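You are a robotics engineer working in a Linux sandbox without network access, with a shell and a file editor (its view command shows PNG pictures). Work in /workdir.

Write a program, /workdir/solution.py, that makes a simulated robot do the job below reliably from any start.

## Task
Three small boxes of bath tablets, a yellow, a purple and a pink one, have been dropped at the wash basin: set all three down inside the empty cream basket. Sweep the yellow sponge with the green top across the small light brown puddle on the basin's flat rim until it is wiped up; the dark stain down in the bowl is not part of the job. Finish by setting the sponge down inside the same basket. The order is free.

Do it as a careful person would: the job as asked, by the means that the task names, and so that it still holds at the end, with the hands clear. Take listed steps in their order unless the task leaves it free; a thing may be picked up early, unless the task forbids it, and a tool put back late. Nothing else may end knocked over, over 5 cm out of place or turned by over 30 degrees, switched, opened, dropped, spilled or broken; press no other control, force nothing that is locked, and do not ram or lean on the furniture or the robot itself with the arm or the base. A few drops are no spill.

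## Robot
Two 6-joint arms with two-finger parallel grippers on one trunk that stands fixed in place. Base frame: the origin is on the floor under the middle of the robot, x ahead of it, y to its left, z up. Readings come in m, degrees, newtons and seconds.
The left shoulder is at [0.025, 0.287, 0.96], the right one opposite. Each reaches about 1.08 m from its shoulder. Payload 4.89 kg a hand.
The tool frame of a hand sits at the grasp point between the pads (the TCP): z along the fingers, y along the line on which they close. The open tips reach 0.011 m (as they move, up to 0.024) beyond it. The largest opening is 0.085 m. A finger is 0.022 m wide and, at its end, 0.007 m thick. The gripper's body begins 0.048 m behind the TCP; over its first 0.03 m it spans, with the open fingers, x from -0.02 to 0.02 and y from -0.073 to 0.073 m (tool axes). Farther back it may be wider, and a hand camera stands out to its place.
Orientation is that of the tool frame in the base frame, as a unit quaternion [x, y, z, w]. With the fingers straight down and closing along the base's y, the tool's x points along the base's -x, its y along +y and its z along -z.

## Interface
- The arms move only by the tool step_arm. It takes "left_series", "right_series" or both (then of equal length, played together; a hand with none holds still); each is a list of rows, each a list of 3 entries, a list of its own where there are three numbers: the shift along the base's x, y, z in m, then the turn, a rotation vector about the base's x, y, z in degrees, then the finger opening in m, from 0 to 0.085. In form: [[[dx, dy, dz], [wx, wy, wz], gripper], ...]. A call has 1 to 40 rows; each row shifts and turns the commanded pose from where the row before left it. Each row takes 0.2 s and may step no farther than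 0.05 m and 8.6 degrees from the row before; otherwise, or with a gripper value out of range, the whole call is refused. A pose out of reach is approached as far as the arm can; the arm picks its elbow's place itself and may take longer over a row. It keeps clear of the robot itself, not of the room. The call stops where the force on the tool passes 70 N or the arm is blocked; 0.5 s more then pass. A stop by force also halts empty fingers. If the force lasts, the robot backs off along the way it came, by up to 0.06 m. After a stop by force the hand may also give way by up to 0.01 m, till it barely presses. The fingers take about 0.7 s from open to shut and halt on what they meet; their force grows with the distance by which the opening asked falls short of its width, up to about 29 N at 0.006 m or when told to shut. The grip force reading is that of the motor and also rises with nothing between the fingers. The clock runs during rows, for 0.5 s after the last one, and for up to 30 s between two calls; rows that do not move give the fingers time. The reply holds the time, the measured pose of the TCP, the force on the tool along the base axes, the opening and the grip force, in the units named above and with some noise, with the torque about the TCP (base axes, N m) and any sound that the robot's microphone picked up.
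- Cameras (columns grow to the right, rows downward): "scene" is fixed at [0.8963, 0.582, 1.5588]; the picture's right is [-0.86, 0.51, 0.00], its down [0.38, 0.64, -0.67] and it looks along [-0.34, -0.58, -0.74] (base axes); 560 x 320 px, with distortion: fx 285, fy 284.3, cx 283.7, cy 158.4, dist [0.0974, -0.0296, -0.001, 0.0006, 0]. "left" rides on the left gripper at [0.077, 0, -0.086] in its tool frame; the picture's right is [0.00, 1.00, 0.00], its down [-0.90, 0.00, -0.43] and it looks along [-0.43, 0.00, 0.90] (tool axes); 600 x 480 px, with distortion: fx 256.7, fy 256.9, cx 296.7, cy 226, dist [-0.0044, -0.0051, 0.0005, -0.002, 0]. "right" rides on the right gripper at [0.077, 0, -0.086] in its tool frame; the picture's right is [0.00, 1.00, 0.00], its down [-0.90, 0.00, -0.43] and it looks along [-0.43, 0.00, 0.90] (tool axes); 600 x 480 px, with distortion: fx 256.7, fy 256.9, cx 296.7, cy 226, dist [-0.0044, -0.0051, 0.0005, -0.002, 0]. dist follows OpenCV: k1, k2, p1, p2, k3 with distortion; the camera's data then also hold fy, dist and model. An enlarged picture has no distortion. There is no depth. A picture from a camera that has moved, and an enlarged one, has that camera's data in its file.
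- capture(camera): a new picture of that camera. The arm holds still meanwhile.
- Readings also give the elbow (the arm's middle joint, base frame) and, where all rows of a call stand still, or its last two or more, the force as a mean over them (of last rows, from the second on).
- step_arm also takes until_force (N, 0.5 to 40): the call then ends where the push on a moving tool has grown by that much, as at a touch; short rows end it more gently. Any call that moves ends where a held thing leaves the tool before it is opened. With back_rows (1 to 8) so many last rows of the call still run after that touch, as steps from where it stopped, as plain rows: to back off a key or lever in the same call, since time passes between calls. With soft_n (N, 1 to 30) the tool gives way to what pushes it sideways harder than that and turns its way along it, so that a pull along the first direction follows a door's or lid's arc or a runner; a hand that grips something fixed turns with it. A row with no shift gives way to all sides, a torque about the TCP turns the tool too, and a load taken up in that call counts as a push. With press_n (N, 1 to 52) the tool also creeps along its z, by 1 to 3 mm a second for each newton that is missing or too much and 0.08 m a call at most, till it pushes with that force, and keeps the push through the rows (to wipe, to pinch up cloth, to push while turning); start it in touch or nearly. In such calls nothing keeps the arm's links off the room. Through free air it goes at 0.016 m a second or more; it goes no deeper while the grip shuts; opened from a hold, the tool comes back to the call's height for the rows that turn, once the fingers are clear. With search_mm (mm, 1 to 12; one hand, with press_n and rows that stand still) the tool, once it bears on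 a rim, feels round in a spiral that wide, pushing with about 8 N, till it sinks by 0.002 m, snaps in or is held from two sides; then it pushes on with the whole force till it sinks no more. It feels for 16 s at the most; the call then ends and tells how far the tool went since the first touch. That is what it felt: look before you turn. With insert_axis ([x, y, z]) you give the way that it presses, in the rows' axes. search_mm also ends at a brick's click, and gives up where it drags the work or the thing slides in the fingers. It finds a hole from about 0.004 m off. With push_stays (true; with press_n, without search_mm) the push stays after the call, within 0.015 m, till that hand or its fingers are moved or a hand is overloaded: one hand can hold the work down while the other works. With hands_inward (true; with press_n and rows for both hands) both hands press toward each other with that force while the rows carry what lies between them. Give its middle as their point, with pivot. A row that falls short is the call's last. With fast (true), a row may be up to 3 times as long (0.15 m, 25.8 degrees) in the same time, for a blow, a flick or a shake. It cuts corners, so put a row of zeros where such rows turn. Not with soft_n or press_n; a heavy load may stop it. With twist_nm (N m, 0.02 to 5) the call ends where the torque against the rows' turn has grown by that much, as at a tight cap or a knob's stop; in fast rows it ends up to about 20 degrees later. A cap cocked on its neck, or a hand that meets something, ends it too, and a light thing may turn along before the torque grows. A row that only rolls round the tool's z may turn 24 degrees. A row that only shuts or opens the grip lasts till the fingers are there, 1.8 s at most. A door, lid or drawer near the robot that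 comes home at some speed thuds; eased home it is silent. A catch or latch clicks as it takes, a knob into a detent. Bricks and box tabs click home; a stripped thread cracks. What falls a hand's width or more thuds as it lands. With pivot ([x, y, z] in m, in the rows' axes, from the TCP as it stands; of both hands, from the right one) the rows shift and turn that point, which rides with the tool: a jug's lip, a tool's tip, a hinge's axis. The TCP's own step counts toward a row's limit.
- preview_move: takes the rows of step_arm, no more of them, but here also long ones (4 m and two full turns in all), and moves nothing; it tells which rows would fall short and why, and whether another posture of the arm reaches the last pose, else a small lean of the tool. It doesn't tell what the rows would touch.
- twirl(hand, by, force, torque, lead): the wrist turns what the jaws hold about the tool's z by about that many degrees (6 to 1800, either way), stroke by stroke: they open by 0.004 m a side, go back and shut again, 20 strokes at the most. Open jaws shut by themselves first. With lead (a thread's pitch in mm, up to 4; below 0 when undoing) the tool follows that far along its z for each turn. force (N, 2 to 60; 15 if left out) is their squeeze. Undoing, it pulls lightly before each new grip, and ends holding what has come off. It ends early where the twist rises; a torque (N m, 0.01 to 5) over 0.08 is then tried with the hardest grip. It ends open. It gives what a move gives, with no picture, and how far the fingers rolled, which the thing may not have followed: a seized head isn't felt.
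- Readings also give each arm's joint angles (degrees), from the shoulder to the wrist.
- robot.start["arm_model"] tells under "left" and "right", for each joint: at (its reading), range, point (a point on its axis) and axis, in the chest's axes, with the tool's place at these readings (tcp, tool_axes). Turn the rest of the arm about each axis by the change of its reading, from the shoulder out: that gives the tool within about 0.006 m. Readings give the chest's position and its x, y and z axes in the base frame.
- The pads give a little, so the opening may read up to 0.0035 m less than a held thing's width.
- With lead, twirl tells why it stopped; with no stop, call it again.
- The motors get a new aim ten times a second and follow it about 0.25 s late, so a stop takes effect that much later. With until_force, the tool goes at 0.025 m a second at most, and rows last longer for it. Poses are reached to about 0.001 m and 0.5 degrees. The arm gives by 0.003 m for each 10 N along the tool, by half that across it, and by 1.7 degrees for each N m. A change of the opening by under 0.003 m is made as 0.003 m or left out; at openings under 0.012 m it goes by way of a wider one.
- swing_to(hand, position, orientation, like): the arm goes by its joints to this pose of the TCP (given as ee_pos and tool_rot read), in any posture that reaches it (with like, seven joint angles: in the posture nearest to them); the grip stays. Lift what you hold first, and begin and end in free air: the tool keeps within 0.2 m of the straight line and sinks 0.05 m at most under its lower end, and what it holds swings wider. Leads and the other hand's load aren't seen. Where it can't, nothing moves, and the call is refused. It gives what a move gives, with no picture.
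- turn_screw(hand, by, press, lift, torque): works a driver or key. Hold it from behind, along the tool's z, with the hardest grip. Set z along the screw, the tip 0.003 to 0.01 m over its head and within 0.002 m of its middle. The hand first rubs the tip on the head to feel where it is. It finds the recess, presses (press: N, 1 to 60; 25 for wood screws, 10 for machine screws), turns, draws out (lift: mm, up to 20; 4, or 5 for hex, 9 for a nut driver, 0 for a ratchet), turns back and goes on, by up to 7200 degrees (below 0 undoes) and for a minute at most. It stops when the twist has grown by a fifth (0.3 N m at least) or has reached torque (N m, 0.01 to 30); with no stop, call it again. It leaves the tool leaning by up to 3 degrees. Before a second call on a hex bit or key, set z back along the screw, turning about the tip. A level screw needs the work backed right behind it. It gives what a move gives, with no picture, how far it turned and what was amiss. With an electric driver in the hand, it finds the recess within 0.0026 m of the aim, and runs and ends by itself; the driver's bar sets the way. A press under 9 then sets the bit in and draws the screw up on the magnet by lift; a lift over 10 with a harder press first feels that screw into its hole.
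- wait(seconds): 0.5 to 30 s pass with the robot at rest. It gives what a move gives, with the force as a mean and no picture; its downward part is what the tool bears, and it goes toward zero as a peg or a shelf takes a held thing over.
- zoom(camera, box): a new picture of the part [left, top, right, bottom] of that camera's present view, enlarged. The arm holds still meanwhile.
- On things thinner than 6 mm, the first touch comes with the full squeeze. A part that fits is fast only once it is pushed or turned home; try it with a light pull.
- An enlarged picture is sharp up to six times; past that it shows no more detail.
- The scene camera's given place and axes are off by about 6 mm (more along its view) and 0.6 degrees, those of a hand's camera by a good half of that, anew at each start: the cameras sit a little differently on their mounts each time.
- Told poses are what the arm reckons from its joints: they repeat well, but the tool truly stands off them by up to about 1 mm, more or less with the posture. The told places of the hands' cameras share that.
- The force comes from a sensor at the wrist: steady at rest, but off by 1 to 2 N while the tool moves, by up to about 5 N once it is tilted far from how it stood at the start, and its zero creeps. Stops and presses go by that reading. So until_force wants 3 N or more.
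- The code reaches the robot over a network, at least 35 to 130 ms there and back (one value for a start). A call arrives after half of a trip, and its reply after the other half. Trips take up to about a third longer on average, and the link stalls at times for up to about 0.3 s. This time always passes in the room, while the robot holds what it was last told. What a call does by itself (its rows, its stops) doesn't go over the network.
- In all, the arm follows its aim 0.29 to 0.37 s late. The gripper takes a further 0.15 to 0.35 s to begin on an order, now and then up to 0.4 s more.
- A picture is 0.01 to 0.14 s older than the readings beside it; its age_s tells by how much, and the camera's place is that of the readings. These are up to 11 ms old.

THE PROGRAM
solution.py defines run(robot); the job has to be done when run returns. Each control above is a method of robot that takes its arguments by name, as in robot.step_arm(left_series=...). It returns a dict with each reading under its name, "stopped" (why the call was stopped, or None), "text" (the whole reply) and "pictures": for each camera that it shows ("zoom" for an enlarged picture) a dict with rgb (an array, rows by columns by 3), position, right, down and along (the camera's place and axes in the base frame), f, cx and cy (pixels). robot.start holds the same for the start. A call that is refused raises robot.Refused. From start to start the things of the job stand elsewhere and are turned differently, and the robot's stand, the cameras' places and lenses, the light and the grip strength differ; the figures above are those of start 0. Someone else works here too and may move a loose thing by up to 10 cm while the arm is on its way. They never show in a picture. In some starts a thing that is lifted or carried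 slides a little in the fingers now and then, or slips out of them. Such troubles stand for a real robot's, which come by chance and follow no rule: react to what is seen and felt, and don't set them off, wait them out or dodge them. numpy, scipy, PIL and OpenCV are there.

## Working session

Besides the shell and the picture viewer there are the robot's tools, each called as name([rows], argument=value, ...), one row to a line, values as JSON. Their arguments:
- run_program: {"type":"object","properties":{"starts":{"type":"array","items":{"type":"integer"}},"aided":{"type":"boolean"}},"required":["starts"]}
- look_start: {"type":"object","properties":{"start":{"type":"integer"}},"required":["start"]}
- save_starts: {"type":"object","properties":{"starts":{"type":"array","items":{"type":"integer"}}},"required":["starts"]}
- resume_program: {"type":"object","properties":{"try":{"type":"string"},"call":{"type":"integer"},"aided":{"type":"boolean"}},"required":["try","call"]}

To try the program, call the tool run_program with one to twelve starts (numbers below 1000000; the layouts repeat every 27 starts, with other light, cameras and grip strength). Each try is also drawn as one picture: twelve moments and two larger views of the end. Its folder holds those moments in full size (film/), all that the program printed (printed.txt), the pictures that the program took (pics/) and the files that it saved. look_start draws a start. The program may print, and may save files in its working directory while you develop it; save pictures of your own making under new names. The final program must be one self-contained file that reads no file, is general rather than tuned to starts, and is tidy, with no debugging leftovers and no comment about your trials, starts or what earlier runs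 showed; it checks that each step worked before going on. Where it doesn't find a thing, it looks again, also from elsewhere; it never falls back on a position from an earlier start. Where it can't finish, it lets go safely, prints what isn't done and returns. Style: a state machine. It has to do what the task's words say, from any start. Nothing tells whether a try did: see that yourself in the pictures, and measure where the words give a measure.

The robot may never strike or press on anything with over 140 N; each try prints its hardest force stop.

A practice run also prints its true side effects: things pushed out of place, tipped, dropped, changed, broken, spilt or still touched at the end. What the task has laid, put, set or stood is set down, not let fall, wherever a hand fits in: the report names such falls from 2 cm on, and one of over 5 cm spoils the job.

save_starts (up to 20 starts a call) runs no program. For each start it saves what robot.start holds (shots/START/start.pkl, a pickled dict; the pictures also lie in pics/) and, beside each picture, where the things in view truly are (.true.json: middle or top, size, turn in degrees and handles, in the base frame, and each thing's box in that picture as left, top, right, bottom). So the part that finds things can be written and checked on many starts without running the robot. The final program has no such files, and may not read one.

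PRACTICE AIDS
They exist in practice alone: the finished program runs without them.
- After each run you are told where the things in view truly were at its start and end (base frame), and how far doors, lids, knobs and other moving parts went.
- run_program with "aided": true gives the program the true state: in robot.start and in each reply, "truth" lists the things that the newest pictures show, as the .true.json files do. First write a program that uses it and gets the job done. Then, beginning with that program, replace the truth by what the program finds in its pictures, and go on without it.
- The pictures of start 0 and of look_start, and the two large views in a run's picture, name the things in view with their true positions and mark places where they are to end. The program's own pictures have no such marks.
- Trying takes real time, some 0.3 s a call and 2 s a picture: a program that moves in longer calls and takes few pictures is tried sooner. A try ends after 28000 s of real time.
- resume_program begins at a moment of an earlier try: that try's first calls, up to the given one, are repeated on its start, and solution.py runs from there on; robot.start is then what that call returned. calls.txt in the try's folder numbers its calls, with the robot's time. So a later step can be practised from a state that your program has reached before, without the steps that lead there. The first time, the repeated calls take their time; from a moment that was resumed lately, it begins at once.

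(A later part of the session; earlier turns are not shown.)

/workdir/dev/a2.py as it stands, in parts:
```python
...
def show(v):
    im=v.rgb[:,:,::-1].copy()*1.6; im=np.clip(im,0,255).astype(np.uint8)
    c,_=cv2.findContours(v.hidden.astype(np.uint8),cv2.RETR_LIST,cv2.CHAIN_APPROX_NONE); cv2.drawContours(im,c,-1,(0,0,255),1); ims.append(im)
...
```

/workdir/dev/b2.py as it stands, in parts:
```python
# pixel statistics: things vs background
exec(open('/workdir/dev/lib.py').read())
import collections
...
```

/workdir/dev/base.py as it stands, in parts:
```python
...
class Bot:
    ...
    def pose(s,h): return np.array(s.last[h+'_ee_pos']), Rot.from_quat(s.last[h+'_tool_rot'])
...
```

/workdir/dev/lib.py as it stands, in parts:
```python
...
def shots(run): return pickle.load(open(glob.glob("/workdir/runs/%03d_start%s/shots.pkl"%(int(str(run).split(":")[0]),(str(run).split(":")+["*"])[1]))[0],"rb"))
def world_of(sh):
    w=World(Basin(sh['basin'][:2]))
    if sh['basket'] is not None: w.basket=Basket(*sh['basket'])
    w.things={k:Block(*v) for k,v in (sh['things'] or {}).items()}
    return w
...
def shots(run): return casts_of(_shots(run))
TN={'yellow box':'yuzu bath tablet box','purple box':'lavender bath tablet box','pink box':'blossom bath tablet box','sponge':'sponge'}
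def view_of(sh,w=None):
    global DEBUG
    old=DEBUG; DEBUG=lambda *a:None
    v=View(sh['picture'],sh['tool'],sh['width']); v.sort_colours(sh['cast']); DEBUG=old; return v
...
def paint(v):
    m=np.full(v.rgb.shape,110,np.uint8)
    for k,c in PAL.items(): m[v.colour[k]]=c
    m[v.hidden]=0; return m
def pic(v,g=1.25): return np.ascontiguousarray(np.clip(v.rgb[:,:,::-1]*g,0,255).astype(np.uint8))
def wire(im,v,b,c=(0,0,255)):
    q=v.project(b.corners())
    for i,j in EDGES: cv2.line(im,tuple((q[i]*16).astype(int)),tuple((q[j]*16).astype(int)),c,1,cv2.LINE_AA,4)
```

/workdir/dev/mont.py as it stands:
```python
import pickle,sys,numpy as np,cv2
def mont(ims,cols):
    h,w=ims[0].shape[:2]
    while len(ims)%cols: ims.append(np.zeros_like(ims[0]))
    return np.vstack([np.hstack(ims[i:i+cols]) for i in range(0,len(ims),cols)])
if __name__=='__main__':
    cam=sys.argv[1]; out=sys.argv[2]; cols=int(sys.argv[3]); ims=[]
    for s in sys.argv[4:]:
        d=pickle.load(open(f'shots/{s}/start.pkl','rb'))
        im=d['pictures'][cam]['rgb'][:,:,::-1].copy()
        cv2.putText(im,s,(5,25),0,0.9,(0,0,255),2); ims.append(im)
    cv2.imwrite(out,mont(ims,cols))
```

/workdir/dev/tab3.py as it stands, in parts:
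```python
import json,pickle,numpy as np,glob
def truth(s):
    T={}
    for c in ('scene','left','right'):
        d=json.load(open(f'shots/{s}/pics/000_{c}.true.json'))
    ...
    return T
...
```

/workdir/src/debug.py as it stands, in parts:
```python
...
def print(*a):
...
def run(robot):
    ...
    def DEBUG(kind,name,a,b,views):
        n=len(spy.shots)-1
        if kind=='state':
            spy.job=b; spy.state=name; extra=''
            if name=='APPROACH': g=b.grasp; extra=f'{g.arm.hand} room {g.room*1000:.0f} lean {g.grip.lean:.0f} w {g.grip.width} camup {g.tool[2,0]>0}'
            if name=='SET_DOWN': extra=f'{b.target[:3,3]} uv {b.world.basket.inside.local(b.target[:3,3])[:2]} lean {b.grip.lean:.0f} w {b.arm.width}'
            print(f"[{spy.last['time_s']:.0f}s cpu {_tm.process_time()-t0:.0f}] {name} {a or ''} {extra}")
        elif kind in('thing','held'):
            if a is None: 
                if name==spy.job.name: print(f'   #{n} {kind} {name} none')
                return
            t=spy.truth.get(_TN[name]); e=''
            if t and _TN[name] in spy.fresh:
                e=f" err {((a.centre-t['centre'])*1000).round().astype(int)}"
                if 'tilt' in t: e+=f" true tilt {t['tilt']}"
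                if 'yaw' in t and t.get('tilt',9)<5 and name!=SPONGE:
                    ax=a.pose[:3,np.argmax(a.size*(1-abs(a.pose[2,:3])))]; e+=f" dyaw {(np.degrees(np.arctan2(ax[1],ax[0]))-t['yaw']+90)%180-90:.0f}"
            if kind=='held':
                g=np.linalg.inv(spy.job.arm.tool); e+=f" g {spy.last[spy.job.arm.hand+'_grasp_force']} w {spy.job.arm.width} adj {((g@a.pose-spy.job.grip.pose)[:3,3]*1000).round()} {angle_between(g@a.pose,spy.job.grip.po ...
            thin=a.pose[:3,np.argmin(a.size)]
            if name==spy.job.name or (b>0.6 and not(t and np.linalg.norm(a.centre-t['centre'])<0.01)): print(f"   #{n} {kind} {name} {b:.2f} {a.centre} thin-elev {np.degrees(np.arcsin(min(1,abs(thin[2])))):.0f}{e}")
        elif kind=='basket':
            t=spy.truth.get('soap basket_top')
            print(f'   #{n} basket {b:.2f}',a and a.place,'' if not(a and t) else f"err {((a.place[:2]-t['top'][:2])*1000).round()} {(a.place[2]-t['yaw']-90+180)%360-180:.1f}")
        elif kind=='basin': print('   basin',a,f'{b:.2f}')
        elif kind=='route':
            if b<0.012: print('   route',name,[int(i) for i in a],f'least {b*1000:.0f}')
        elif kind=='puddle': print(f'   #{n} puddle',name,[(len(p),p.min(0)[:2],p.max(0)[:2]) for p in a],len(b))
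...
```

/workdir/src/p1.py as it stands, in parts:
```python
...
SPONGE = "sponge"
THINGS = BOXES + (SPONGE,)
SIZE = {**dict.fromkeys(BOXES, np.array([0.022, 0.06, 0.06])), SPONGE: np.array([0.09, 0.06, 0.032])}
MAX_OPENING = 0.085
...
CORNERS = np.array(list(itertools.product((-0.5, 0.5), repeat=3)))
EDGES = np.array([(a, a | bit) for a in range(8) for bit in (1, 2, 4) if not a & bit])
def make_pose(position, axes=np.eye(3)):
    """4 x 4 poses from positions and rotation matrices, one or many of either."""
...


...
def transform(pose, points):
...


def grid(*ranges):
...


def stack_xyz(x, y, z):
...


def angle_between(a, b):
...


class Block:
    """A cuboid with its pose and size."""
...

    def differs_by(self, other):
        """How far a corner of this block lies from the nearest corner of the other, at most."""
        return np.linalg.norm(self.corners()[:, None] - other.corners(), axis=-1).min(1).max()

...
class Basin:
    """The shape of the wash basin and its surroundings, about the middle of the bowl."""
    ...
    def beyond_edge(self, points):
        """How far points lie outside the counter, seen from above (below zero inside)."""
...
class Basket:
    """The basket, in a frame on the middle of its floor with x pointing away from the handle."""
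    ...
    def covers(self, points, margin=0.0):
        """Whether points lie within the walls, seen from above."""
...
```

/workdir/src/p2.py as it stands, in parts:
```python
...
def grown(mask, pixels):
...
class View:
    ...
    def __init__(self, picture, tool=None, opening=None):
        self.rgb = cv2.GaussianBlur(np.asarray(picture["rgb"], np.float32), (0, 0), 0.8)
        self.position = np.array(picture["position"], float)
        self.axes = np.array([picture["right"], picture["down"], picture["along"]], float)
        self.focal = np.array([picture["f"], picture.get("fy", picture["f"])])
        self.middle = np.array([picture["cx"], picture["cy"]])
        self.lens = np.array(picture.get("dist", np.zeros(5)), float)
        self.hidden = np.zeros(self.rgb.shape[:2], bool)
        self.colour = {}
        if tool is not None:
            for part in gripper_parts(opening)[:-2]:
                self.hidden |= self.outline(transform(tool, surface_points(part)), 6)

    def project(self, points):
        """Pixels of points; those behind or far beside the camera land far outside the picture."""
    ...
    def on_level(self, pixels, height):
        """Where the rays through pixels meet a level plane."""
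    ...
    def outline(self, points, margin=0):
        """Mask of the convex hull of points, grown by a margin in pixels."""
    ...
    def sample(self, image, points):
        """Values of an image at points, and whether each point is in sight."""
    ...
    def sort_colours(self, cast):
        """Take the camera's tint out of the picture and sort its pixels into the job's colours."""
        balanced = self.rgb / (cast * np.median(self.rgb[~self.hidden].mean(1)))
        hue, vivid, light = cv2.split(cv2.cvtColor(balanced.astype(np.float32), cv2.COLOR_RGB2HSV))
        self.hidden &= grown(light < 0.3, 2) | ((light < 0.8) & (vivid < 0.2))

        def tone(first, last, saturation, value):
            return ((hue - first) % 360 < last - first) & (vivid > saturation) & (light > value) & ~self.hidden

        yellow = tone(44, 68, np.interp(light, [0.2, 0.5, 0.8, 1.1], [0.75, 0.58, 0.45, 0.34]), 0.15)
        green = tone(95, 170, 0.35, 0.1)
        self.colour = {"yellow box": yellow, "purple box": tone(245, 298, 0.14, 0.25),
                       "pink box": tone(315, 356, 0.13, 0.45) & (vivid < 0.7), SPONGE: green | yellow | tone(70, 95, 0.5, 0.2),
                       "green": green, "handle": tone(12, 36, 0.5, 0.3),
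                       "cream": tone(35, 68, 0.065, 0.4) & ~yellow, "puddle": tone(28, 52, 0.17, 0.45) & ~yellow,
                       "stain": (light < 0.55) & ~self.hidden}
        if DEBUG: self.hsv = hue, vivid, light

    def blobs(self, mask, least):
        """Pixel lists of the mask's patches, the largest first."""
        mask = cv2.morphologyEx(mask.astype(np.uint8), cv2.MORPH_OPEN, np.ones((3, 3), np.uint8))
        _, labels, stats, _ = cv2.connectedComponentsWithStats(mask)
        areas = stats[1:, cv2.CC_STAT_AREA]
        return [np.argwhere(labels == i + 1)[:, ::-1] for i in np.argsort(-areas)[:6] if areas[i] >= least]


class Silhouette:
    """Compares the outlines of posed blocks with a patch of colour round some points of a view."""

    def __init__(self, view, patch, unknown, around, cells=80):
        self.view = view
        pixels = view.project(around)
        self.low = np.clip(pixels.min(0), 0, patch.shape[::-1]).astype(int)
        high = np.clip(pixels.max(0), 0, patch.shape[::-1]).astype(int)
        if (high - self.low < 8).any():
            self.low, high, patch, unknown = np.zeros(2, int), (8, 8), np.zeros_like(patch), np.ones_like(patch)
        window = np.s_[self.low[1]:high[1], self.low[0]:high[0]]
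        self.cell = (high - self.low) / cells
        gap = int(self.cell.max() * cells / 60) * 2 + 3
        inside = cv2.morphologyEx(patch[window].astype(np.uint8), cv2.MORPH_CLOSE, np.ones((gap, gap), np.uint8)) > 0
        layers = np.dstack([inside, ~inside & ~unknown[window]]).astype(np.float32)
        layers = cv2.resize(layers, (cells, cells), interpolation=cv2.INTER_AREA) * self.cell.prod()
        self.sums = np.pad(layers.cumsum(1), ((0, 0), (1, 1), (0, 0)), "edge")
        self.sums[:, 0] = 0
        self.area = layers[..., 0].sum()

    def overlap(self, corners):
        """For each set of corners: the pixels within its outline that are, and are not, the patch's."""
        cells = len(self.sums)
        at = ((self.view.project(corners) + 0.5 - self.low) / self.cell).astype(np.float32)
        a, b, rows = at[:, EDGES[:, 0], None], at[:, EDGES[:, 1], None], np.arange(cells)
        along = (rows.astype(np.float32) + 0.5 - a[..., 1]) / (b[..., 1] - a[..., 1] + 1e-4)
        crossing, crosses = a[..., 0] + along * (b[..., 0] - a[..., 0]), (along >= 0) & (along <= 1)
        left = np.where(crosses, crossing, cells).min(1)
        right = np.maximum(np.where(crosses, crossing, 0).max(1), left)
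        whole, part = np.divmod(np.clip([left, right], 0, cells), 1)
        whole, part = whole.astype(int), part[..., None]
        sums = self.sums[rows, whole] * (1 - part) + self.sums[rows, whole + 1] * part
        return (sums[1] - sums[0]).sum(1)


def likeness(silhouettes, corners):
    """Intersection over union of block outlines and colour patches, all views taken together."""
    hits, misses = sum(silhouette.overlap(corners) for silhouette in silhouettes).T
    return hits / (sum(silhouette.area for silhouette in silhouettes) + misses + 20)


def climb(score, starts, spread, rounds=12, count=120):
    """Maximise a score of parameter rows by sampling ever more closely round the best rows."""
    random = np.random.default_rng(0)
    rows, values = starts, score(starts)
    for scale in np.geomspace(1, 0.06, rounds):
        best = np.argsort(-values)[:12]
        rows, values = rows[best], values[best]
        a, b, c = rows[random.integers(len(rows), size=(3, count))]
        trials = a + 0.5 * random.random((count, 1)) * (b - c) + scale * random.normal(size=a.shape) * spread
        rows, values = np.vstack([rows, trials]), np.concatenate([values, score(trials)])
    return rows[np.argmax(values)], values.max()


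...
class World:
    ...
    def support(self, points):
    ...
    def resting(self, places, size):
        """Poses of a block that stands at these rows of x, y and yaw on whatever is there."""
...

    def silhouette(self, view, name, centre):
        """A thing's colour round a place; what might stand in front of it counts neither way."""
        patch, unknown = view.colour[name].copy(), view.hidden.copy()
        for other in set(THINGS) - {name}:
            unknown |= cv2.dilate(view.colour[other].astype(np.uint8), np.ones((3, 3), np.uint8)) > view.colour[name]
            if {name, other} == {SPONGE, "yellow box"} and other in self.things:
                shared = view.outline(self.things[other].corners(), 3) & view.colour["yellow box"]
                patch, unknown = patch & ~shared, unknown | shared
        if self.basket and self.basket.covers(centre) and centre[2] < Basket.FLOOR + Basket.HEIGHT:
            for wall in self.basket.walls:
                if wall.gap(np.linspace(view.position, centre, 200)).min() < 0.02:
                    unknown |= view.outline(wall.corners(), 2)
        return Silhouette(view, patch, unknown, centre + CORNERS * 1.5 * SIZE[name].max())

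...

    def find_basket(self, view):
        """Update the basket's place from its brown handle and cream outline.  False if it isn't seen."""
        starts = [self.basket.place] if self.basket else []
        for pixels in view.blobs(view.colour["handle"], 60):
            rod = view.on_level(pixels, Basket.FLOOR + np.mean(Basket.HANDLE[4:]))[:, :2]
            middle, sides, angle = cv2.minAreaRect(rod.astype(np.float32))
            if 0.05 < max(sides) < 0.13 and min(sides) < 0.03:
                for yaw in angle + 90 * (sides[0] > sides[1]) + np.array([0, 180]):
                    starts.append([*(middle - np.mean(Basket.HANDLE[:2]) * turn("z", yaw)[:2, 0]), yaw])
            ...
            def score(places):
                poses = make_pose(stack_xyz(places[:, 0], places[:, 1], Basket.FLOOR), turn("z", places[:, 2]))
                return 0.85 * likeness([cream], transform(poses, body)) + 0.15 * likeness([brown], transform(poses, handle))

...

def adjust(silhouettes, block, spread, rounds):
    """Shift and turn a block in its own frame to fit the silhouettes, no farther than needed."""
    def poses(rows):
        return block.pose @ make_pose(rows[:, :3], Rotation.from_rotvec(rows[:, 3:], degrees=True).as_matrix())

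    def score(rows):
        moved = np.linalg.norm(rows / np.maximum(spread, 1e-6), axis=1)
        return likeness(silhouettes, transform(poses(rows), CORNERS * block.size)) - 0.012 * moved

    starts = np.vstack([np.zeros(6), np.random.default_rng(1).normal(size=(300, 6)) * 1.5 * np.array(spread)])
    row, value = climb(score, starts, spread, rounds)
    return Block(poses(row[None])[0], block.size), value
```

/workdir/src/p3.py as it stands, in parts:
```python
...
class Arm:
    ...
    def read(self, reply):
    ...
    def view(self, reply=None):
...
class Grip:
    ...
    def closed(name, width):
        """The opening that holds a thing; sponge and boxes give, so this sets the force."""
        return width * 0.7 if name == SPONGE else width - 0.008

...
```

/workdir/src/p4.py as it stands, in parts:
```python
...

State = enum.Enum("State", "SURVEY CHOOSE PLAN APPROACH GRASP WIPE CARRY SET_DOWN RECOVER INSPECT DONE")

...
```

View /workdir/dev/m2.png

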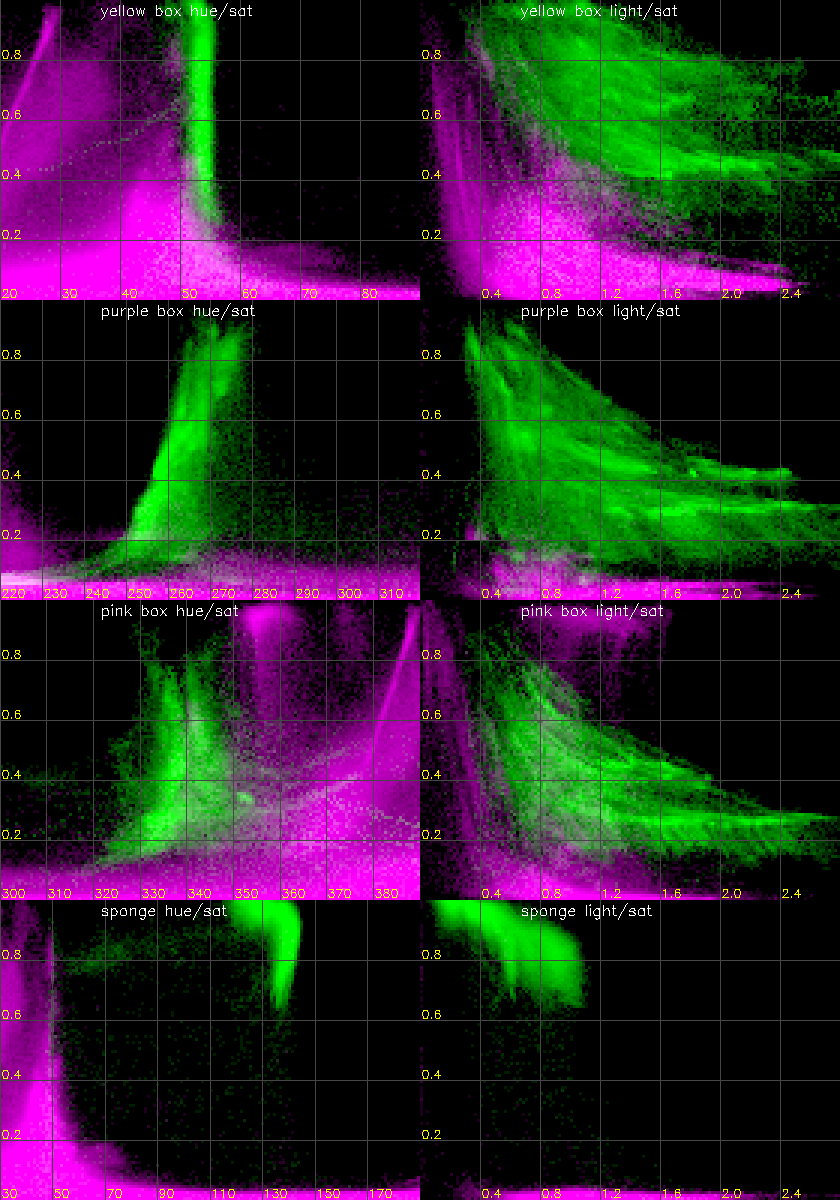

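```bash
cd /workdir && python - <<'EOF'
p=open('src/p2.py').read()
def sub(a,b,new):
    global p
    i=p.index(a); j=p.index(b,i); p=p[:i]+new+p[j:]
sub("        def tone(","        if DEBUG: self.hsv",'''        def tone(first, last, saturation, value):
            return ((hue - first) % 360 < last - first) & (vivid > saturation) & (light > value) & ~self.hidden

        yellow = tone(46, 64, np.interp(light, [0.3, 0.5, 0.8, 1.2, 1.6], [0.85, 0.68, 0.55, 0.42, 0.33]), 0.3)
        pink = tone(318, 352, np.interp(light, [0.4, 0.8, 1.2], [0.45, 0.28, 0.17]), 0.4) & (vivid < 0.85)
        green = tone(95, 170, 0.45, 0.1)
        self.colour = {"yellow box": yellow, "purple box": tone(245, 290, 0.19, 0.25), "pink box": pink,
                       SPONGE: green | yellow | tone(64, 95, 0.5, 0.2), "green": green,
                       "handle": tone(12, 36, 0.5, 0.3), "cream": tone(35, 68, 0.05, 0.5) & ~yellow,
                       "puddle": tone(28, 52, 0.17, 0.45) & ~yellow, "stain": (light < 0.55) & ~self.hidden}
        # A pale or dim shade may be the thing itself or its mirror image in the glaze.
        self.tinge = {"yellow box": tone(46, 64, 0.25, 0.15), "purple box": tone(235, 300, 0.09, 0.15),
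                      "pink box": tone(312, 358, 0.11, 0.25), SPONGE: tone(44, 170, 0.4, 0.05)}
''')
p=p.replace("        self.colour = {}\n","        self.colour = self.tinge = {}\n")
sub("class Silhouette:","def climb(",'''class Silhouette:
    """Compares the outlines of posed blocks with a patch of colour round some points of a view."""

    def __init__(self, view, patch, unknown, around, cells=80):
        self.view = view
        pixels = view.project(around)
        self.low = np.clip(pixels.min(0), 0, patch.shape[::-1]).astype(int)
        high = np.clip(pixels.max(0), 0, patch.shape[::-1]).astype(int)
        if (high - self.low < 8).any():
            self.low, high, patch, unknown = np.zeros(2, int), (8, 8), np.zeros_like(patch), np.ones_like(patch)
        window = np.s_[self.low[1]:high[1], self.low[0]:high[0]]
        self.cell = (high - self.low) / cells
        gap = int(self.cell.max() * cells / 60) * 2 + 3
        inside = cv2.morphologyEx(patch[window].astype(np.uint8), cv2.MORPH_CLOSE, np.ones((gap, gap), np.uint8)) > 0
        layers = np.dstack([inside, ~inside & ~unknown[window]]).astype(np.float32)
        layers = cv2.resize(layers, (cells, cells), interpolation=cv2.INTER_AREA) * self.cell.prod()
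        self.sums = np.pad(layers.cumsum(1), ((0, 0), (1, 1), (0, 0)), "edge")
        self.sums[:, 0] = 0
        self.area = layers[..., 0].sum()

    def overlap(self, corners):
        """For each set of corners: the pixels within its outline that are, and are not, the patch's."""
        cells = len(self.sums)
        at = ((self.view.project(corners) + 0.5 - self.low) / self.cell).astype(np.float32)
        a, b, rows = at[:, EDGES[:, 0], None], at[:, EDGES[:, 1], None], np.arange(cells)
        along = (rows.astype(np.float32) + 0.5 - a[..., 1]) / (b[..., 1] - a[..., 1] + 1e-4)
        crossing, crosses = a[..., 0] + along * (b[..., 0] - a[..., 0]), (along >= 0) & (along <= 1)
        left = np.where(crosses, crossing, cells).min(1)
        right = np.maximum(np.where(crosses, crossing, 0).max(1), left)
        whole, part = np.divmod(np.clip([left, right], 0, cells), 1)
        whole, part = whole.astype(int), part[..., None]
        sums = self.sums[rows, whole] * (1 - part) + self.sums[rows, whole + 1] * part
        return (sums[1] - sums[0]).sum(1).T

    def likeness(self, corners):
        """Intersection over union of each outline and the patch."""
        hits, misses = self.overlap(corners)
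        return hits / (self.area + misses + 20)

    def shows(self, block):
        """The share of a block's outline on which the picture has something to say."""
        whole = cv2.contourArea(cv2.convexHull(self.view.project(block.corners()).astype(np.float32)))
        return self.overlap(block.corners()[None]).sum() / (whole + 1)

    def adjust(self, block, spread, rounds, cost=lambda corners: 0.0):
        """Shift and turn a block in its own frame to fit the patch, no farther than needed."""
        def poses(rows):
            return block.pose @ make_pose(rows[:, :3], Rotation.from_rotvec(rows[:, 3:], degrees=True).as_matrix())

        def score(rows):
            corners = transform(poses(rows), CORNERS * block.size)
            moved = np.linalg.norm(rows / np.maximum(spread, 1e-6), axis=1)
            return self.likeness(corners) - 0.015 * moved - cost(corners)

        starts = np.vstack([np.zeros(6), np.random.default_rng(1).normal(size=(300, 6)) * 1.5 * np.array(spread)])
        row, value = climb(score, starts, spread, rounds)
        return Block(poses(row[None])[0], block.size), value


''')
sub("    def silhouette(self","    def find_basket(",'''    def silhouette(self, view, name, centre, expected):
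        """A thing's colour round a place; what might hide it or mirror in it counts neither way."""
        patch, unknown = view.colour[name].copy(), view.hidden | view.tinge[name]
        for other in set(THINGS) - {name}:
            unknown |= grown(view.colour[other], 2) & ~patch
        if name in (SPONGE, "yellow box"):
            other = self.things.get("yellow box" if name == SPONGE else SPONGE)
            shared = view.outline(other.corners(), 3) if other else name != SPONGE and grown(view.colour["green"], 8)
            shared &= view.colour["yellow box"]
            patch, unknown = patch & ~shared, unknown | shared
        if self.basket and self.basket.covers(centre) and centre[2] < Basket.FLOOR + Basket.HEIGHT:
            for wall in self.basket.walls:
                if wall.gap(np.linspace(view.position, centre, 200)).min() < 0.02:
                    unknown |= view.outline(wall.corners(), 2)
        for normal, corners in expected.faces() if expected else ():
            sight = view.position - corners.mean(0)
            if 0 < normal @ sight < 0.45 * np.linalg.norm(sight):  # seen at a grazing angle
                unknown |= view.outline(corners)
        for pixels in view.blobs(patch, 25):  # labels and print lie within the patch's hull
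            unknown |= cv2.fillConvexPoly(np.zeros(patch.shape, np.uint8), cv2.convexHull(pixels), 1) > 0
        return Silhouette(view, patch, unknown, centre + CORNERS * 1.5 * SIZE[name].max())

    def guesses(self, name, view):
        """Rough places of a thing: where it was, and where the rays through its patches meet the basin."""
        places = [self.things[name].centre] if name in self.things else []
        levels = np.arange(Basin.RIM + 0.03, Basin.FLOOR, -0.004)
        patch = view.colour["green" if name == SPONGE else name]
        if name == "yellow box" and SPONGE in self.things:
            patch = patch & ~view.outline(self.things[SPONGE].corners(), 4)
        for pixels in view.blobs(patch, 25):
            ray = view.on_level(np.tile(pixels.mean(0), (len(levels), 1)), levels)
            place = ray[np.argmax(ray[:, 2] < self.support(ray) + 0.025)]
            large = len(pixels) * (np.linalg.norm(place - view.position) / view.focal[0]) ** 2 > 2e-4
            fresh = all(np.linalg.norm(place - other) > 0.025 for other in places)
            if large and fresh and self.basin.beyond_edge(place) < 0.01:
                places.append(place)
        return places[:4]

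    def fit_thing(self, name, view, guess):
        """The block that explains a thing's colour near a guess best, and how well."""
        known = self.things.get(name)
        silhouette = self.silhouette(view, name, guess, known)
        if silhouette.area < 60:
            return None, 0.0

        def worth(block, likeness):
            """Lessen a fit's likeness if it is half hidden, far from what was known or an odd way up."""
            change = min(block.differs_by(known), 0.03) if known else 0.0
            on_edge = name == SPONGE and block.size[2] > block.size.min()
            return block, likeness - 0.5 * max(0.7 - silhouette.shows(block), 0) - 2 * change - 0.1 * on_edge

        def off_ground(corners):
            lowest = (corners[..., 2] - self.support(corners)).min(1)
            return 20 * np.maximum(-lowest - 0.002, 0) + 2 * np.maximum(lowest, 0)

        steps = np.linspace(-0.02, 0.02, 5)
        starts = grid(guess[0] + steps, guess[1] + steps, np.arange(0, 180, 15))
        fits = []
        for height in np.unique(SIZE[name]):
            size = np.roll(SIZE[name], 2 - int(np.argmax(SIZE[name] == height)))
            place, value = climb(lambda rows: silhouette.likeness(transform(self.resting(rows, size), CORNERS * size)),
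                                 starts, [0.006, 0.006, 9])
            fits.append(worth(Block(self.resting(place[None], size)[0], size), value))
        if known:
            fits.append((known, silhouette.likeness(known.corners()[None])[0]))
        if max(value for _, value in fits) < 0.75:  # it may lean on something, or lie on another thing
            for block, _ in list(fits):
                free, value = silhouette.adjust(block, [0.008, 0.008, 0.012, 12, 12, 12], 20, off_ground)
                fits.append(worth(free, value - 0.06))
        return max(fits, key=lambda fit: fit[1])

    def find_thing(self, name, view):
        """Update a thing's place from a view.  False if it doesn't show it."""
        known, needed = self.things.get(name), 0.55
        if known and self.silhouette(view, name, known.centre, known).shows(known) < 0.15:
            needed = 0.7  # nothing speaks against its old place
        fits = [self.fit_thing(name, view, guess) for guess in self.guesses(name, view)]
        block, value = max(fits, key=lambda fit: fit[1], default=(None, 0.0))
        if DEBUG: DEBUG("thing", name, block, value, value > needed)
        if value > needed:
            self.things[name] = block
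        return value > needed

    def find_held(self, name, view, expected):
        """The block between the fingers, sought near where it is expected; None if it isn't there."""
        silhouette = self.silhouette(view, name, expected.centre, expected)
        block, value = silhouette.adjust(expected, [0.005, 0.002, 0.005, 0, 5, 0], 14)
        if DEBUG: DEBUG("held", name, block, value, value > 0.6)
        return block if value > 0.6 else None

''')
p=p.replace("0.85 * likeness([cream], transform(poses, body)) + 0.15 * likeness([brown], transform(poses, handle))","0.85 * cream.likeness(transform(poses, body)) + 0.15 * brown.likeness(transform(poses, handle))")
p=p[:p.index("\n\ndef adjust(")]
open('src/p2.py','w').write(p)
p=open('src/p1.py').read()
p=p.replace('''    def differs_by(''','''    def faces(self):
        """The outward normal and the corners of each face."""
        return [(sign * self.pose[:3, axis], self.corners()[sign * CORNERS[:, axis] > 0])
                for axis in range(3) for sign in (1, -1)]

    def differs_by(''')
p=p.replace("np.array([0.09, 0.06, 0.032])","np.array([0.094, 0.064, 0.032])")
open('src/p1.py','w').write(p)
p=open('src/p3.py').read()
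p=p.replace("width * 0.7 if","width * 0.66 if")
open('src/p3.py','w').write(p)
EOF
cat > dev/b4.py <<'EOF'
# replay perception on recorded shots with the recorded belief; report errors against truth
exec(open('/workdir/dev/lib.py').read())
import collections
verbose='-v' in sys.argv; res=collections.defaultdict(list)
for run in [a for a in sys.argv[1:] if a[0]!='-']:
    S=shots(run); cnt=collections.Counter()
    for i,sh in enumerate(S):
        key=(sh['state'],sh['name']); cnt[key]+=1
        if cnt[key]>4: continue
        w=world_of(sh); v=view_of(sh); out={}
        for n,b in list(w.things.items()):
            t=sh['truth'].get(TN[n])
            if n==SPONGE: w.things[n]=Block(b.pose,np.sort(SIZE[n])[np.argsort(np.argsort(b.size))])
            if t and np.linalg.norm(b.centre-t['centre'])>0.012: del w.things[n]
        def DEBUG(kind,name,a,b,ok): out[kind]=(a,b,ok)
        def rep(kind,n,exp=None):
            a,b,ok=out[kind]; t=sh['truth'].get(TN[n]); e=(a.centre-t['centre'])*1000 if a is not None and t else np.zeros(3)
            main=n==sh['name'] and sh['state'] in('APPROACH','GRASP','SET_DOWN','CARRY','WIPE')
            bad=(ok and np.linalg.norm(e)>8) or (main and (not ok or b<0.72)); x=''
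            if exp: x=f'adj {(a.centre-exp.centre)*1000} {angle_between(a.pose,exp.pose):.0f} prior err {(exp.centre-t["centre"])*1000}'; bad|=angle_between(a.pose,exp.pose)>5
            if ok: res[kind,main].append((np.linalg.norm(e),b))
            if bad or verbose and main: print(run,i,sh['state'],kind,n,f'{b:.2f}',ok,'err',e.round(),a and a.size,x)
        if sh['grip'] is not None:
            n=sh['name']; sz=np.sort(SIZE[n])[np.argsort(np.argsort(sh['grip'][1]))]
            exp=Block(sh['tool']@sh['grip'][0],sz); h=w.find_held(n,v,exp); rep('held',n,exp)
            v.hide(h or exp)
        if w.basket and sh['tool'][1,3]>w.basin.origin[1]+0.25:
            w.find_basket(v); a,b,_=out['basket']; t=sh['truth']['soap basket_top']
            e=(a.place[:2]-t['top'][:2])*1000 if a else np.ones(2)*99; dy=(a.place[2]-t['yaw']-90+180)%360-180 if a else 0
            res['basket',True].append((np.linalg.norm(e),b))
            if np.linalg.norm(e)>6 or abs(dy)>1.2 or b<0.75: print(run,i,sh['state'],'basket',f'{b:.2f}',e.round(),round(dy,1))
        for n in THINGS[::-1]:
            if sh['grip'] is not None and n==sh['name']: continue
            w.find_thing(n,v); rep('thing',n)
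for k,r in res.items(): r=np.array(r); print(k,len(r),'err p50/90/max',np.percentile(r[:,0],[50,90,100]).round(1),'val p2/10/50',np.percentile(r[:,1],[2,10,50]))
EOF
python - <<'EOF'
p=open('/workdir/src/p2.py').read()
p=p.replace('''    def blobs(self''','''    def hide(self, block):
        """Take a held block out of the picture."""
        self.hidden |= self.outline(block.corners(), 6)
        self.colour = {name: mask & ~self.hidden for name, mask in self.colour.items()}

    def blobs(self''')
open('/workdir/src/p2.py','w').write(p)
EOF
(python dev/b4.py 10 12:1 12:4 > /tmp/o1 2>&1 & python dev/b4.py 12:6 12:9 > /tmp/o2 2>&1; wait; cat /tmp/o1 /tmp/o2)
```

```text
10 4 APPROACH thing yellow box 0.97 True err [-9. -4.  0.] [0.06  0.022 0.06 ] 
10 5 GRASP thing yellow box 0.97 True err [-10.  -5.   0.] [0.06  0.022 0.06 ] 
10 12 APPROACH thing yellow box 0.96 True err [  5.  10. -12.] [0.06  0.06  0.022] 
10 73 GRASP held sponge 0.89 True err [  0.   0. -12.] [0.094 0.064 0.032] adj [  2.124  -2.662 -21.049] 10 prior err [-1.86   3.112  9.305]
12:1 1 SURVEY thing yellow box 0.96 True err [-8. -2.  0.] [0.06  0.022 0.06 ] 
12:1 17 CARRY held purple box 0.91 True err [-1.  2. -2.] [0.022 0.06  0.06 ] adj [-1.658  8.117  3.856] 15 prior err [ 0.521 -5.83  -5.966]
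12:1 19 CARRY held purple box 0.92 True err [-1.  2.  0.] [0.022 0.06  0.06 ] adj [-0.926  6.23   3.512] 9 prior err [ 0.062 -4.656 -3.154]
12:1 19 CARRY basket 0.82 [-2.  4.] 1.4
12:1 44 GRASP held sponge 0.91 True err [-2.  2. -8.] [0.094 0.064 0.032] adj [ -0.815  -1.248 -16.658] 8 prior err [-1.585  2.894  8.597]
12:1 45 CARRY held sponge 0.93 True err [ -1.   3. -10.] [0.094 0.064 0.032] adj [ 0.69  -0.503 -9.073] 3 prior err [-1.729  3.713 -0.438]
12:1 45 CARRY basket 0.83 [0. 7.] 0.9
12:1 46 SET_DOWN basket 0.84 [1. 6.] 1.4
12:4 0 SURVEY thing pink box 0.98 True err [-1. -8.  0.] [0.06  0.022 0.06 ] 
12:4 11 CARRY basket 0.85 [39.  3.] -6.5
12:4 14 CARRY basket 0.85 [25. 10.] 6.1
12:4 34 GRASP thing pink box 0.61 True err [-23. -10.   0.] [0.06  0.022 0.06 ] 
12:4 36 CARRY basket 0.86 [-2.  7.] 2.3
12:4 39 CARRY basket 0.86 [-2.  7.] 2.1
12:4 47 RECOVER thing pink box 0.97 True err [-1. -8.  0.] [0.06  0.022 0.06 ] 
('thing', False) 180 err p50/90/max [ 5.   7.4 25.3] val p2/10/50 [0.719 0.887 0.961]
('thing', True) 81 err p50/90/max [3.7 6.4 7.5] val p2/10/50 [0.819 0.904 0.95 ]
('held', True) 43 err p50/90/max [ 3.5  6.6 11.8] val p2/10/50 [0.843 0.912 0.957]
('basket', True) 36 err p50/90/max [ 4.1  6.9 39.3] val p2/10/50 [0.823 0.833 0.885]
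('held', False) 9 err p50/90/max [2.8 3.8 4.8] val p2/10/50 [0.969 0.969 0.974]
12:6 18 CARRY held purple box 0.92 True err [-0.  4. -4.] [0.022 0.06  0.06 ] adj [-2.349 10.155  4.15 ] 16 prior err [ 2.227 -5.891 -8.381]
12:6 20 CARRY held purple box 0.94 True err [-1.  4. -0.] [0.022 0.06  0.06 ] adj [-1.086  6.666  2.359] 13 prior err [ 0.167 -2.666 -2.54 ]
12:6 29 APPROACH thing pink box 0.00 False err [0. 0. 0.] None 
12:6 29 APPROACH thing purple box 0.65 True err [ 2. -1. -9.] [0.022 0.06  0.06 ] 
12:6 35 CARRY thing purple box 0.80 True err [ 2. -1. -9.] [0.022 0.06  0.06 ] 
12:6 36 SET_DOWN thing purple box 0.78 True err [ 2. -1. -9.] [0.022 0.06  0.06 ] 
12:6 41 CARRY basket 0.88 [4. 5.] 0.1
12:6 42 SET_DOWN basket 0.86 [5. 5.] -0.1
12:6 55 INSPECT thing sponge 0.95 True err [-0. 10.  0.] [0.094 0.064 0.032] 
12:9 9 APPROACH thing pink box 0.83 True err [ 12.  16. -19.] [0.06  0.06  0.022] 
12:9 11 GRASP thing pink box 0.89 True err [ 12.  16. -19.] [0.06  0.06  0.022] 
12:9 12 CARRY basket 0.89 [-2. 12.] 4.4
12:9 15 CARRY basket 0.90 [-2. 13.] 4.9
12:9 33 APPROACH thing purple box 0.85 True err [-2. 20. 19.] [0.06  0.022 0.06 ] 
12:9 39 APPROACH thing yellow box 0.73 True err [ -53. -750.  -23.] [0.06  0.06  0.022] 
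12:9 49 SET_DOWN thing pink box 0.90 True err [-4.  9. -1.] [0.06  0.022 0.06 ] 
12:9 69 SET_DOWN held sponge 0.67 True err [ 3.  2. -2.] [0.094 0.064 0.032] adj [ 1.525  0.364 -1.257] 0 prior err [ 1.215  1.583 -0.464]
12:9 69 SET_DOWN thing yellow box 0.77 True err [  -7. -582. -168.] [0.06  0.06  0.022] 
12:9 80 GRASP held sponge 0.90 True err [-3. -2. -8.] [0.094 0.064 0.032] adj [ -1.898  -1.177 -17.472] 7 prior err [-1.567 -1.185  9.271]
('thing', False) 112 err p50/90/max [  2.8   6.7 752.6] val p2/10/50 [0.733 0.832 0.96 ]
('thing', True) 43 err p50/90/max [2.9 4.7 9.7] val p2/10/50 [0.831 0.909 0.952]
('held', True) 39 err p50/90/max [3.8 5.4 9.2] val p2/10/50 [0.843 0.914 0.948]
('basket', True) 25 err p50/90/max [ 3.8  6.7 13.1] val p2/10/50 [0.795 0.829 0.861]
('held', False) 13 err p50/90/max [3.9 4.7 5.6] val p2/10/50 [0.909 0.913 0.944]
```

```bash
cd /workdir && cat > dev/show.py <<'EOF'
# show.py RUN:START:IDX ...   picture + classes + fresh fits (red: belief before, green: fit now)
exec(open('/workdir/dev/lib.py').read())
A=[];B=[];cache={}; run=None
for a in sys.argv[1:]:
    if ':' in a: run,i=a.rsplit(':',1)
    else: i=a
    i=int(i); S=cache[run]=cache.get(run) or shots(run)
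    sh=S[i]; w=world_of(sh); v=view_of(sh,w); im=pic(v); m=paint(v); DEBUG=lambda *a:None
    old=list(w.things.values())+([w.basket.inside] if w.basket else []); new=[]
    if sh['grip'] is not None:
        exp=Block(sh['tool']@sh['grip'][0],sh['grip'][1]); h=w.find_held(sh['name'],v,exp); old.append(exp); v.hide(h or exp); new+=[h] if h else []
    if w.basket and sh['tool'][1,3]>w.basin.origin[1]+0.25 and w.find_basket(v): new.append(w.basket.inside)
    for n in THINGS[::-1]:
        if not(sh['grip'] is not None and n==sh['name']) and w.find_thing(n,v): new.append(w.things[n])
    for b in old: wire(m,v,b)
    for b in new: wire(m,v,b,(255,0,0))
    cv2.putText(im,f"{run} {i} {sh['state']} {sh['name']}",(5,470),0,0.7,(0,255,255),2); A.append(im); B.append(m)
n=len(A)
im=mont(A+B,n) if n<=3 else mont([x for k in range(0,n,3) for x in (A[k:k+3]+[A[0]*0]*3)[:3]+(B[k:k+3]+[A[0]*0]*3)[:3]],3)
cv2.imwrite('/workdir/dev/m1.png',cv2.resize(im,None,fx=0.7,fy=0.7,interpolation=cv2.INTER_AREA))
EOF
python dev/show.py 12:4:11 12:9:12 12:1:44 12:9:39 69 33
```

```text
(no output)
```

View /workdir/dev/m1.png

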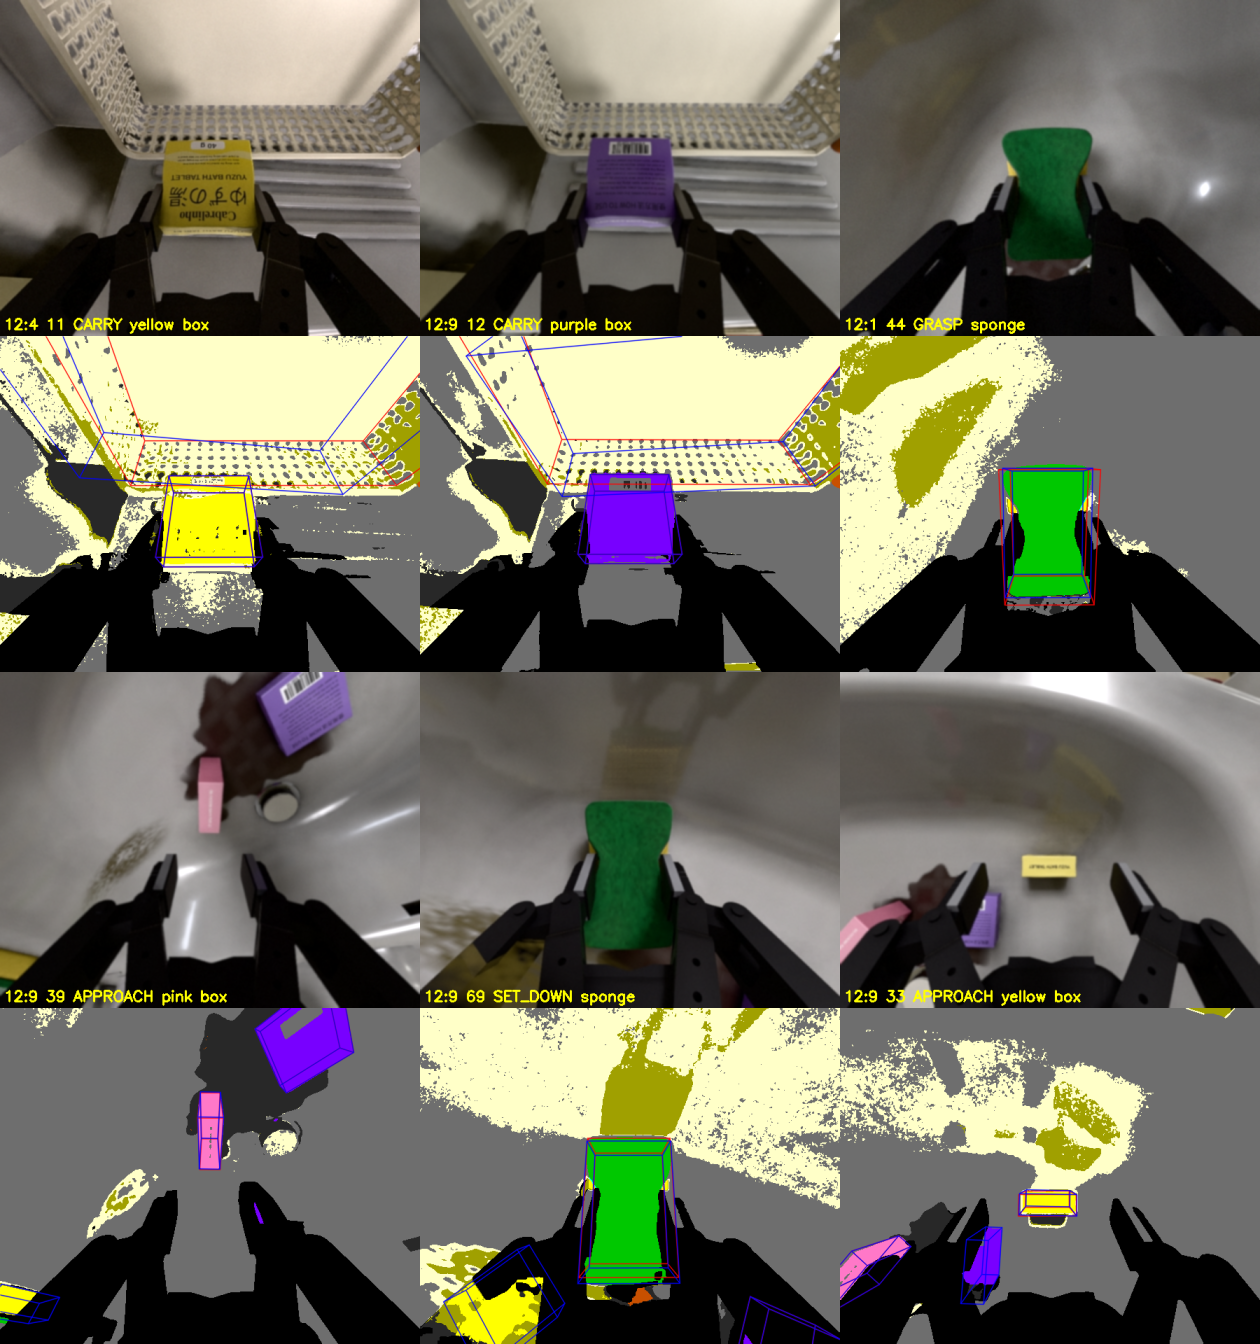

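```bash
cd /workdir && cat > dev/b5.py <<'EOF'
exec(open('/workdir/dev/lib.py').read())
offs=np.arange(-0.012,0.022,0.002); print('    ',' '.join('%4d'%round(o*1000) for o in offs))
for run,idx in (('12:4',(0,11,36,56,73)),('12:6',(0,11,17,41)),('12:9',(12,36,48))):
  S=shots(run)
  for i in idx:
    sh=S[i]; v=view_of(sh); t=sh['truth']['soap basket_top']; B=Basket(*t['top'][:2],(t['yaw']+90+180)%360-180)
    if sh['grip'] is not None: v.hide(Block(sh['tool']@sh['grip'][0],sh['grip'][1]))
    a,b=B.HALF_LENGTH,B.HALF_WIDTH; print(run,i)
    for nm,f in (('+u',lambda s,o:stack_xyz(a+o,s*0.05,0.066)),('-u',lambda s,o:stack_xyz(-a-o,s*0.05,0.066)),('+v',lambda s,o:stack_xyz(s*0.115,b+o,0.066)),('-v',lambda s,o:stack_xyz(s*0.115,-b-o,0.066))):
        p=transform(B.pose,f(np.linspace(-1,1,30)[None],offs[:,None]).reshape(-1,3)).reshape(len(offs),30,3)
        val,seen=v.sample(v.hsv[2],p); seen=seen.all(0)
        if seen.sum()>5 and nm!='-u': print('  '+nm,' '.join('%4d'%round(100*x) for x in val[:,seen].mean(1)),seen.sum())
EOF
python dev/b5.py
```

```text
      -12  -10   -8   -6   -4   -2    0    2    4    6    8   10   12   14   16   18   20
12:4 0
  +u  109  100   95  100  105  106   99   90   89   94   99  100   95   83   71   62   59 30
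  +v   98  100  100  100  103  115  140  149  144  118  110  111  110  109  107  100   92 24
  -v  132  129  116   97   90   88   91   99  119  141  141  117  106  104  105  105  107 30
12:4 11
  +u  112  112  120  112  107  112  117  109   97  112   98   98   87   85   62   55   55 30
  +v  102  104   95   86   85   83   83   92  106  139  157  158  165  167  132   89   85 17
12:4 36
  +u  116  113  118  115  110  112  115  114   99  108   98   96   87   79   61   60   60 30
  +v   95  100   96   89   86   88   88   91  117  150  152  157  159  116   77   79   86 17
12:4 56
  +u  138  145  140  154  140  137  120  127  106  102  112  110   77   78   79   78   79 6
  +v  172  168  170  175  183  217  241  193  137  116  124  128  134  144  149  151  150 20
12:4 73
  +u  145  144  146  152  146  139  139  140  131  134  127  124   98   93   92   90   87 21
  +v  170  168  150  119  122  170  205  212  154  124  130  135  134  134  138  147  154 30
12:6 0
  +u  104  108  106   98   94   96   99   99   95   87   76   67   63   62   61   61   61 30
  +v   98  101  103  105  107  124  146  156  143  116  112  113  112  112  112  110  106 24
  -v  100   94   92   93   94   99  117  141  146  125  109  110  111  112  113  114  114 30
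12:6 11
  +v  148  149  151  148  143  134  110  122  166  187  163  115  117  119  115  105  103 16
12:6 17
  +u  143  149  144  147  139  141  134  130  123  108   90   90   90   89   88   87   85 15
  +v  170  172  169  164  150  120  125  164  198  203  141  122  127  130  127  126  134 30
  -v  125  125  123  135  144  153  186  185  174  177  178  178  179  180  180  180  180 12
12:6 41
  +u  115  120  117  116  119  115  108  109  107  100   92   63   60   60   60   59   59 30
  +v   98   97   97   95   94  101  120  149  152  158  150  109   98  101  105  109  101 12
  -v  165  166  166  168  162  177  176  150  117  116  113  127  142  139  137  138  137 23
12:9 12
  +u  112  110  116  118  106  102  104  100   96   87   75   58   56   56   56   55   54 29
  +v  108  107   98   92   88   85   86   97  127  152  156  160  157  138  104   96   90 17
12:9 36
  +v  158  160  152  124  131  176  203  179  121  121  128  130  122  112  117  130  142 16
12:9 48
  +u  122  117  118  119  115  111  111  108  103   92   69   66   66   67   67   68   68 30
  +v  106  103   98   98   94   92   96  121  154  161  169  166  120   95   89   94   99 12
  -v  158  163  164  162  157  162  175  151  127  115  116  125  135  141  139  138  137 26
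```

```bash
cd /workdir && cat > dev/b6.py <<'EOF'
exec(open('/workdir/dev/lib.py').read())
V=[]
for run,idx in (('12:4',(0,11,36,56,73)),('12:6',(0,11,17,41)),('12:9',(12,36,48)),('12:1',(11,19,45,47))):
  S=shots(run)
  for i in idx:
    sh=S[i]; v=view_of(sh); t=sh['truth']['soap basket_top']; B=Basket(*t['top'][:2],(t['yaw']+90+180)%360-180)
    if sh['grip'] is not None: v.hide(Block(sh['tool']@sh['grip'][0],sh['grip'][1]))
    V.append((run,i,sh,v,B))
A=[]
for run,i,sh,v,B in V[:12]:
    hue,vivid,light=v.hsv; L=np.log(light+0.1)
    tex=cv2.GaussianBlur(np.abs(L-cv2.GaussianBlur(L,(0,0),3)),(0,0),4)
    cream=(hue>30)&(hue<70)&(vivid>0.05)
    m=np.zeros(v.rgb.shape,np.uint8); m[cream]=(80,80,80); m[cream&(light>0.95)]=(200,255,255); m[(tex>0.045)&cream&(light>0.4)]=(0,160,255); m[v.hidden]=0
    wire(m,v,B.inside); A.append(m)
cv2.imwrite('/workdir/dev/m1.png',cv2.resize(mont(A,4),None,fx=0.55,fy=0.55,interpolation=cv2.INTER_AREA))
EOF
python dev/b6.py
```

```text
(no output)
```

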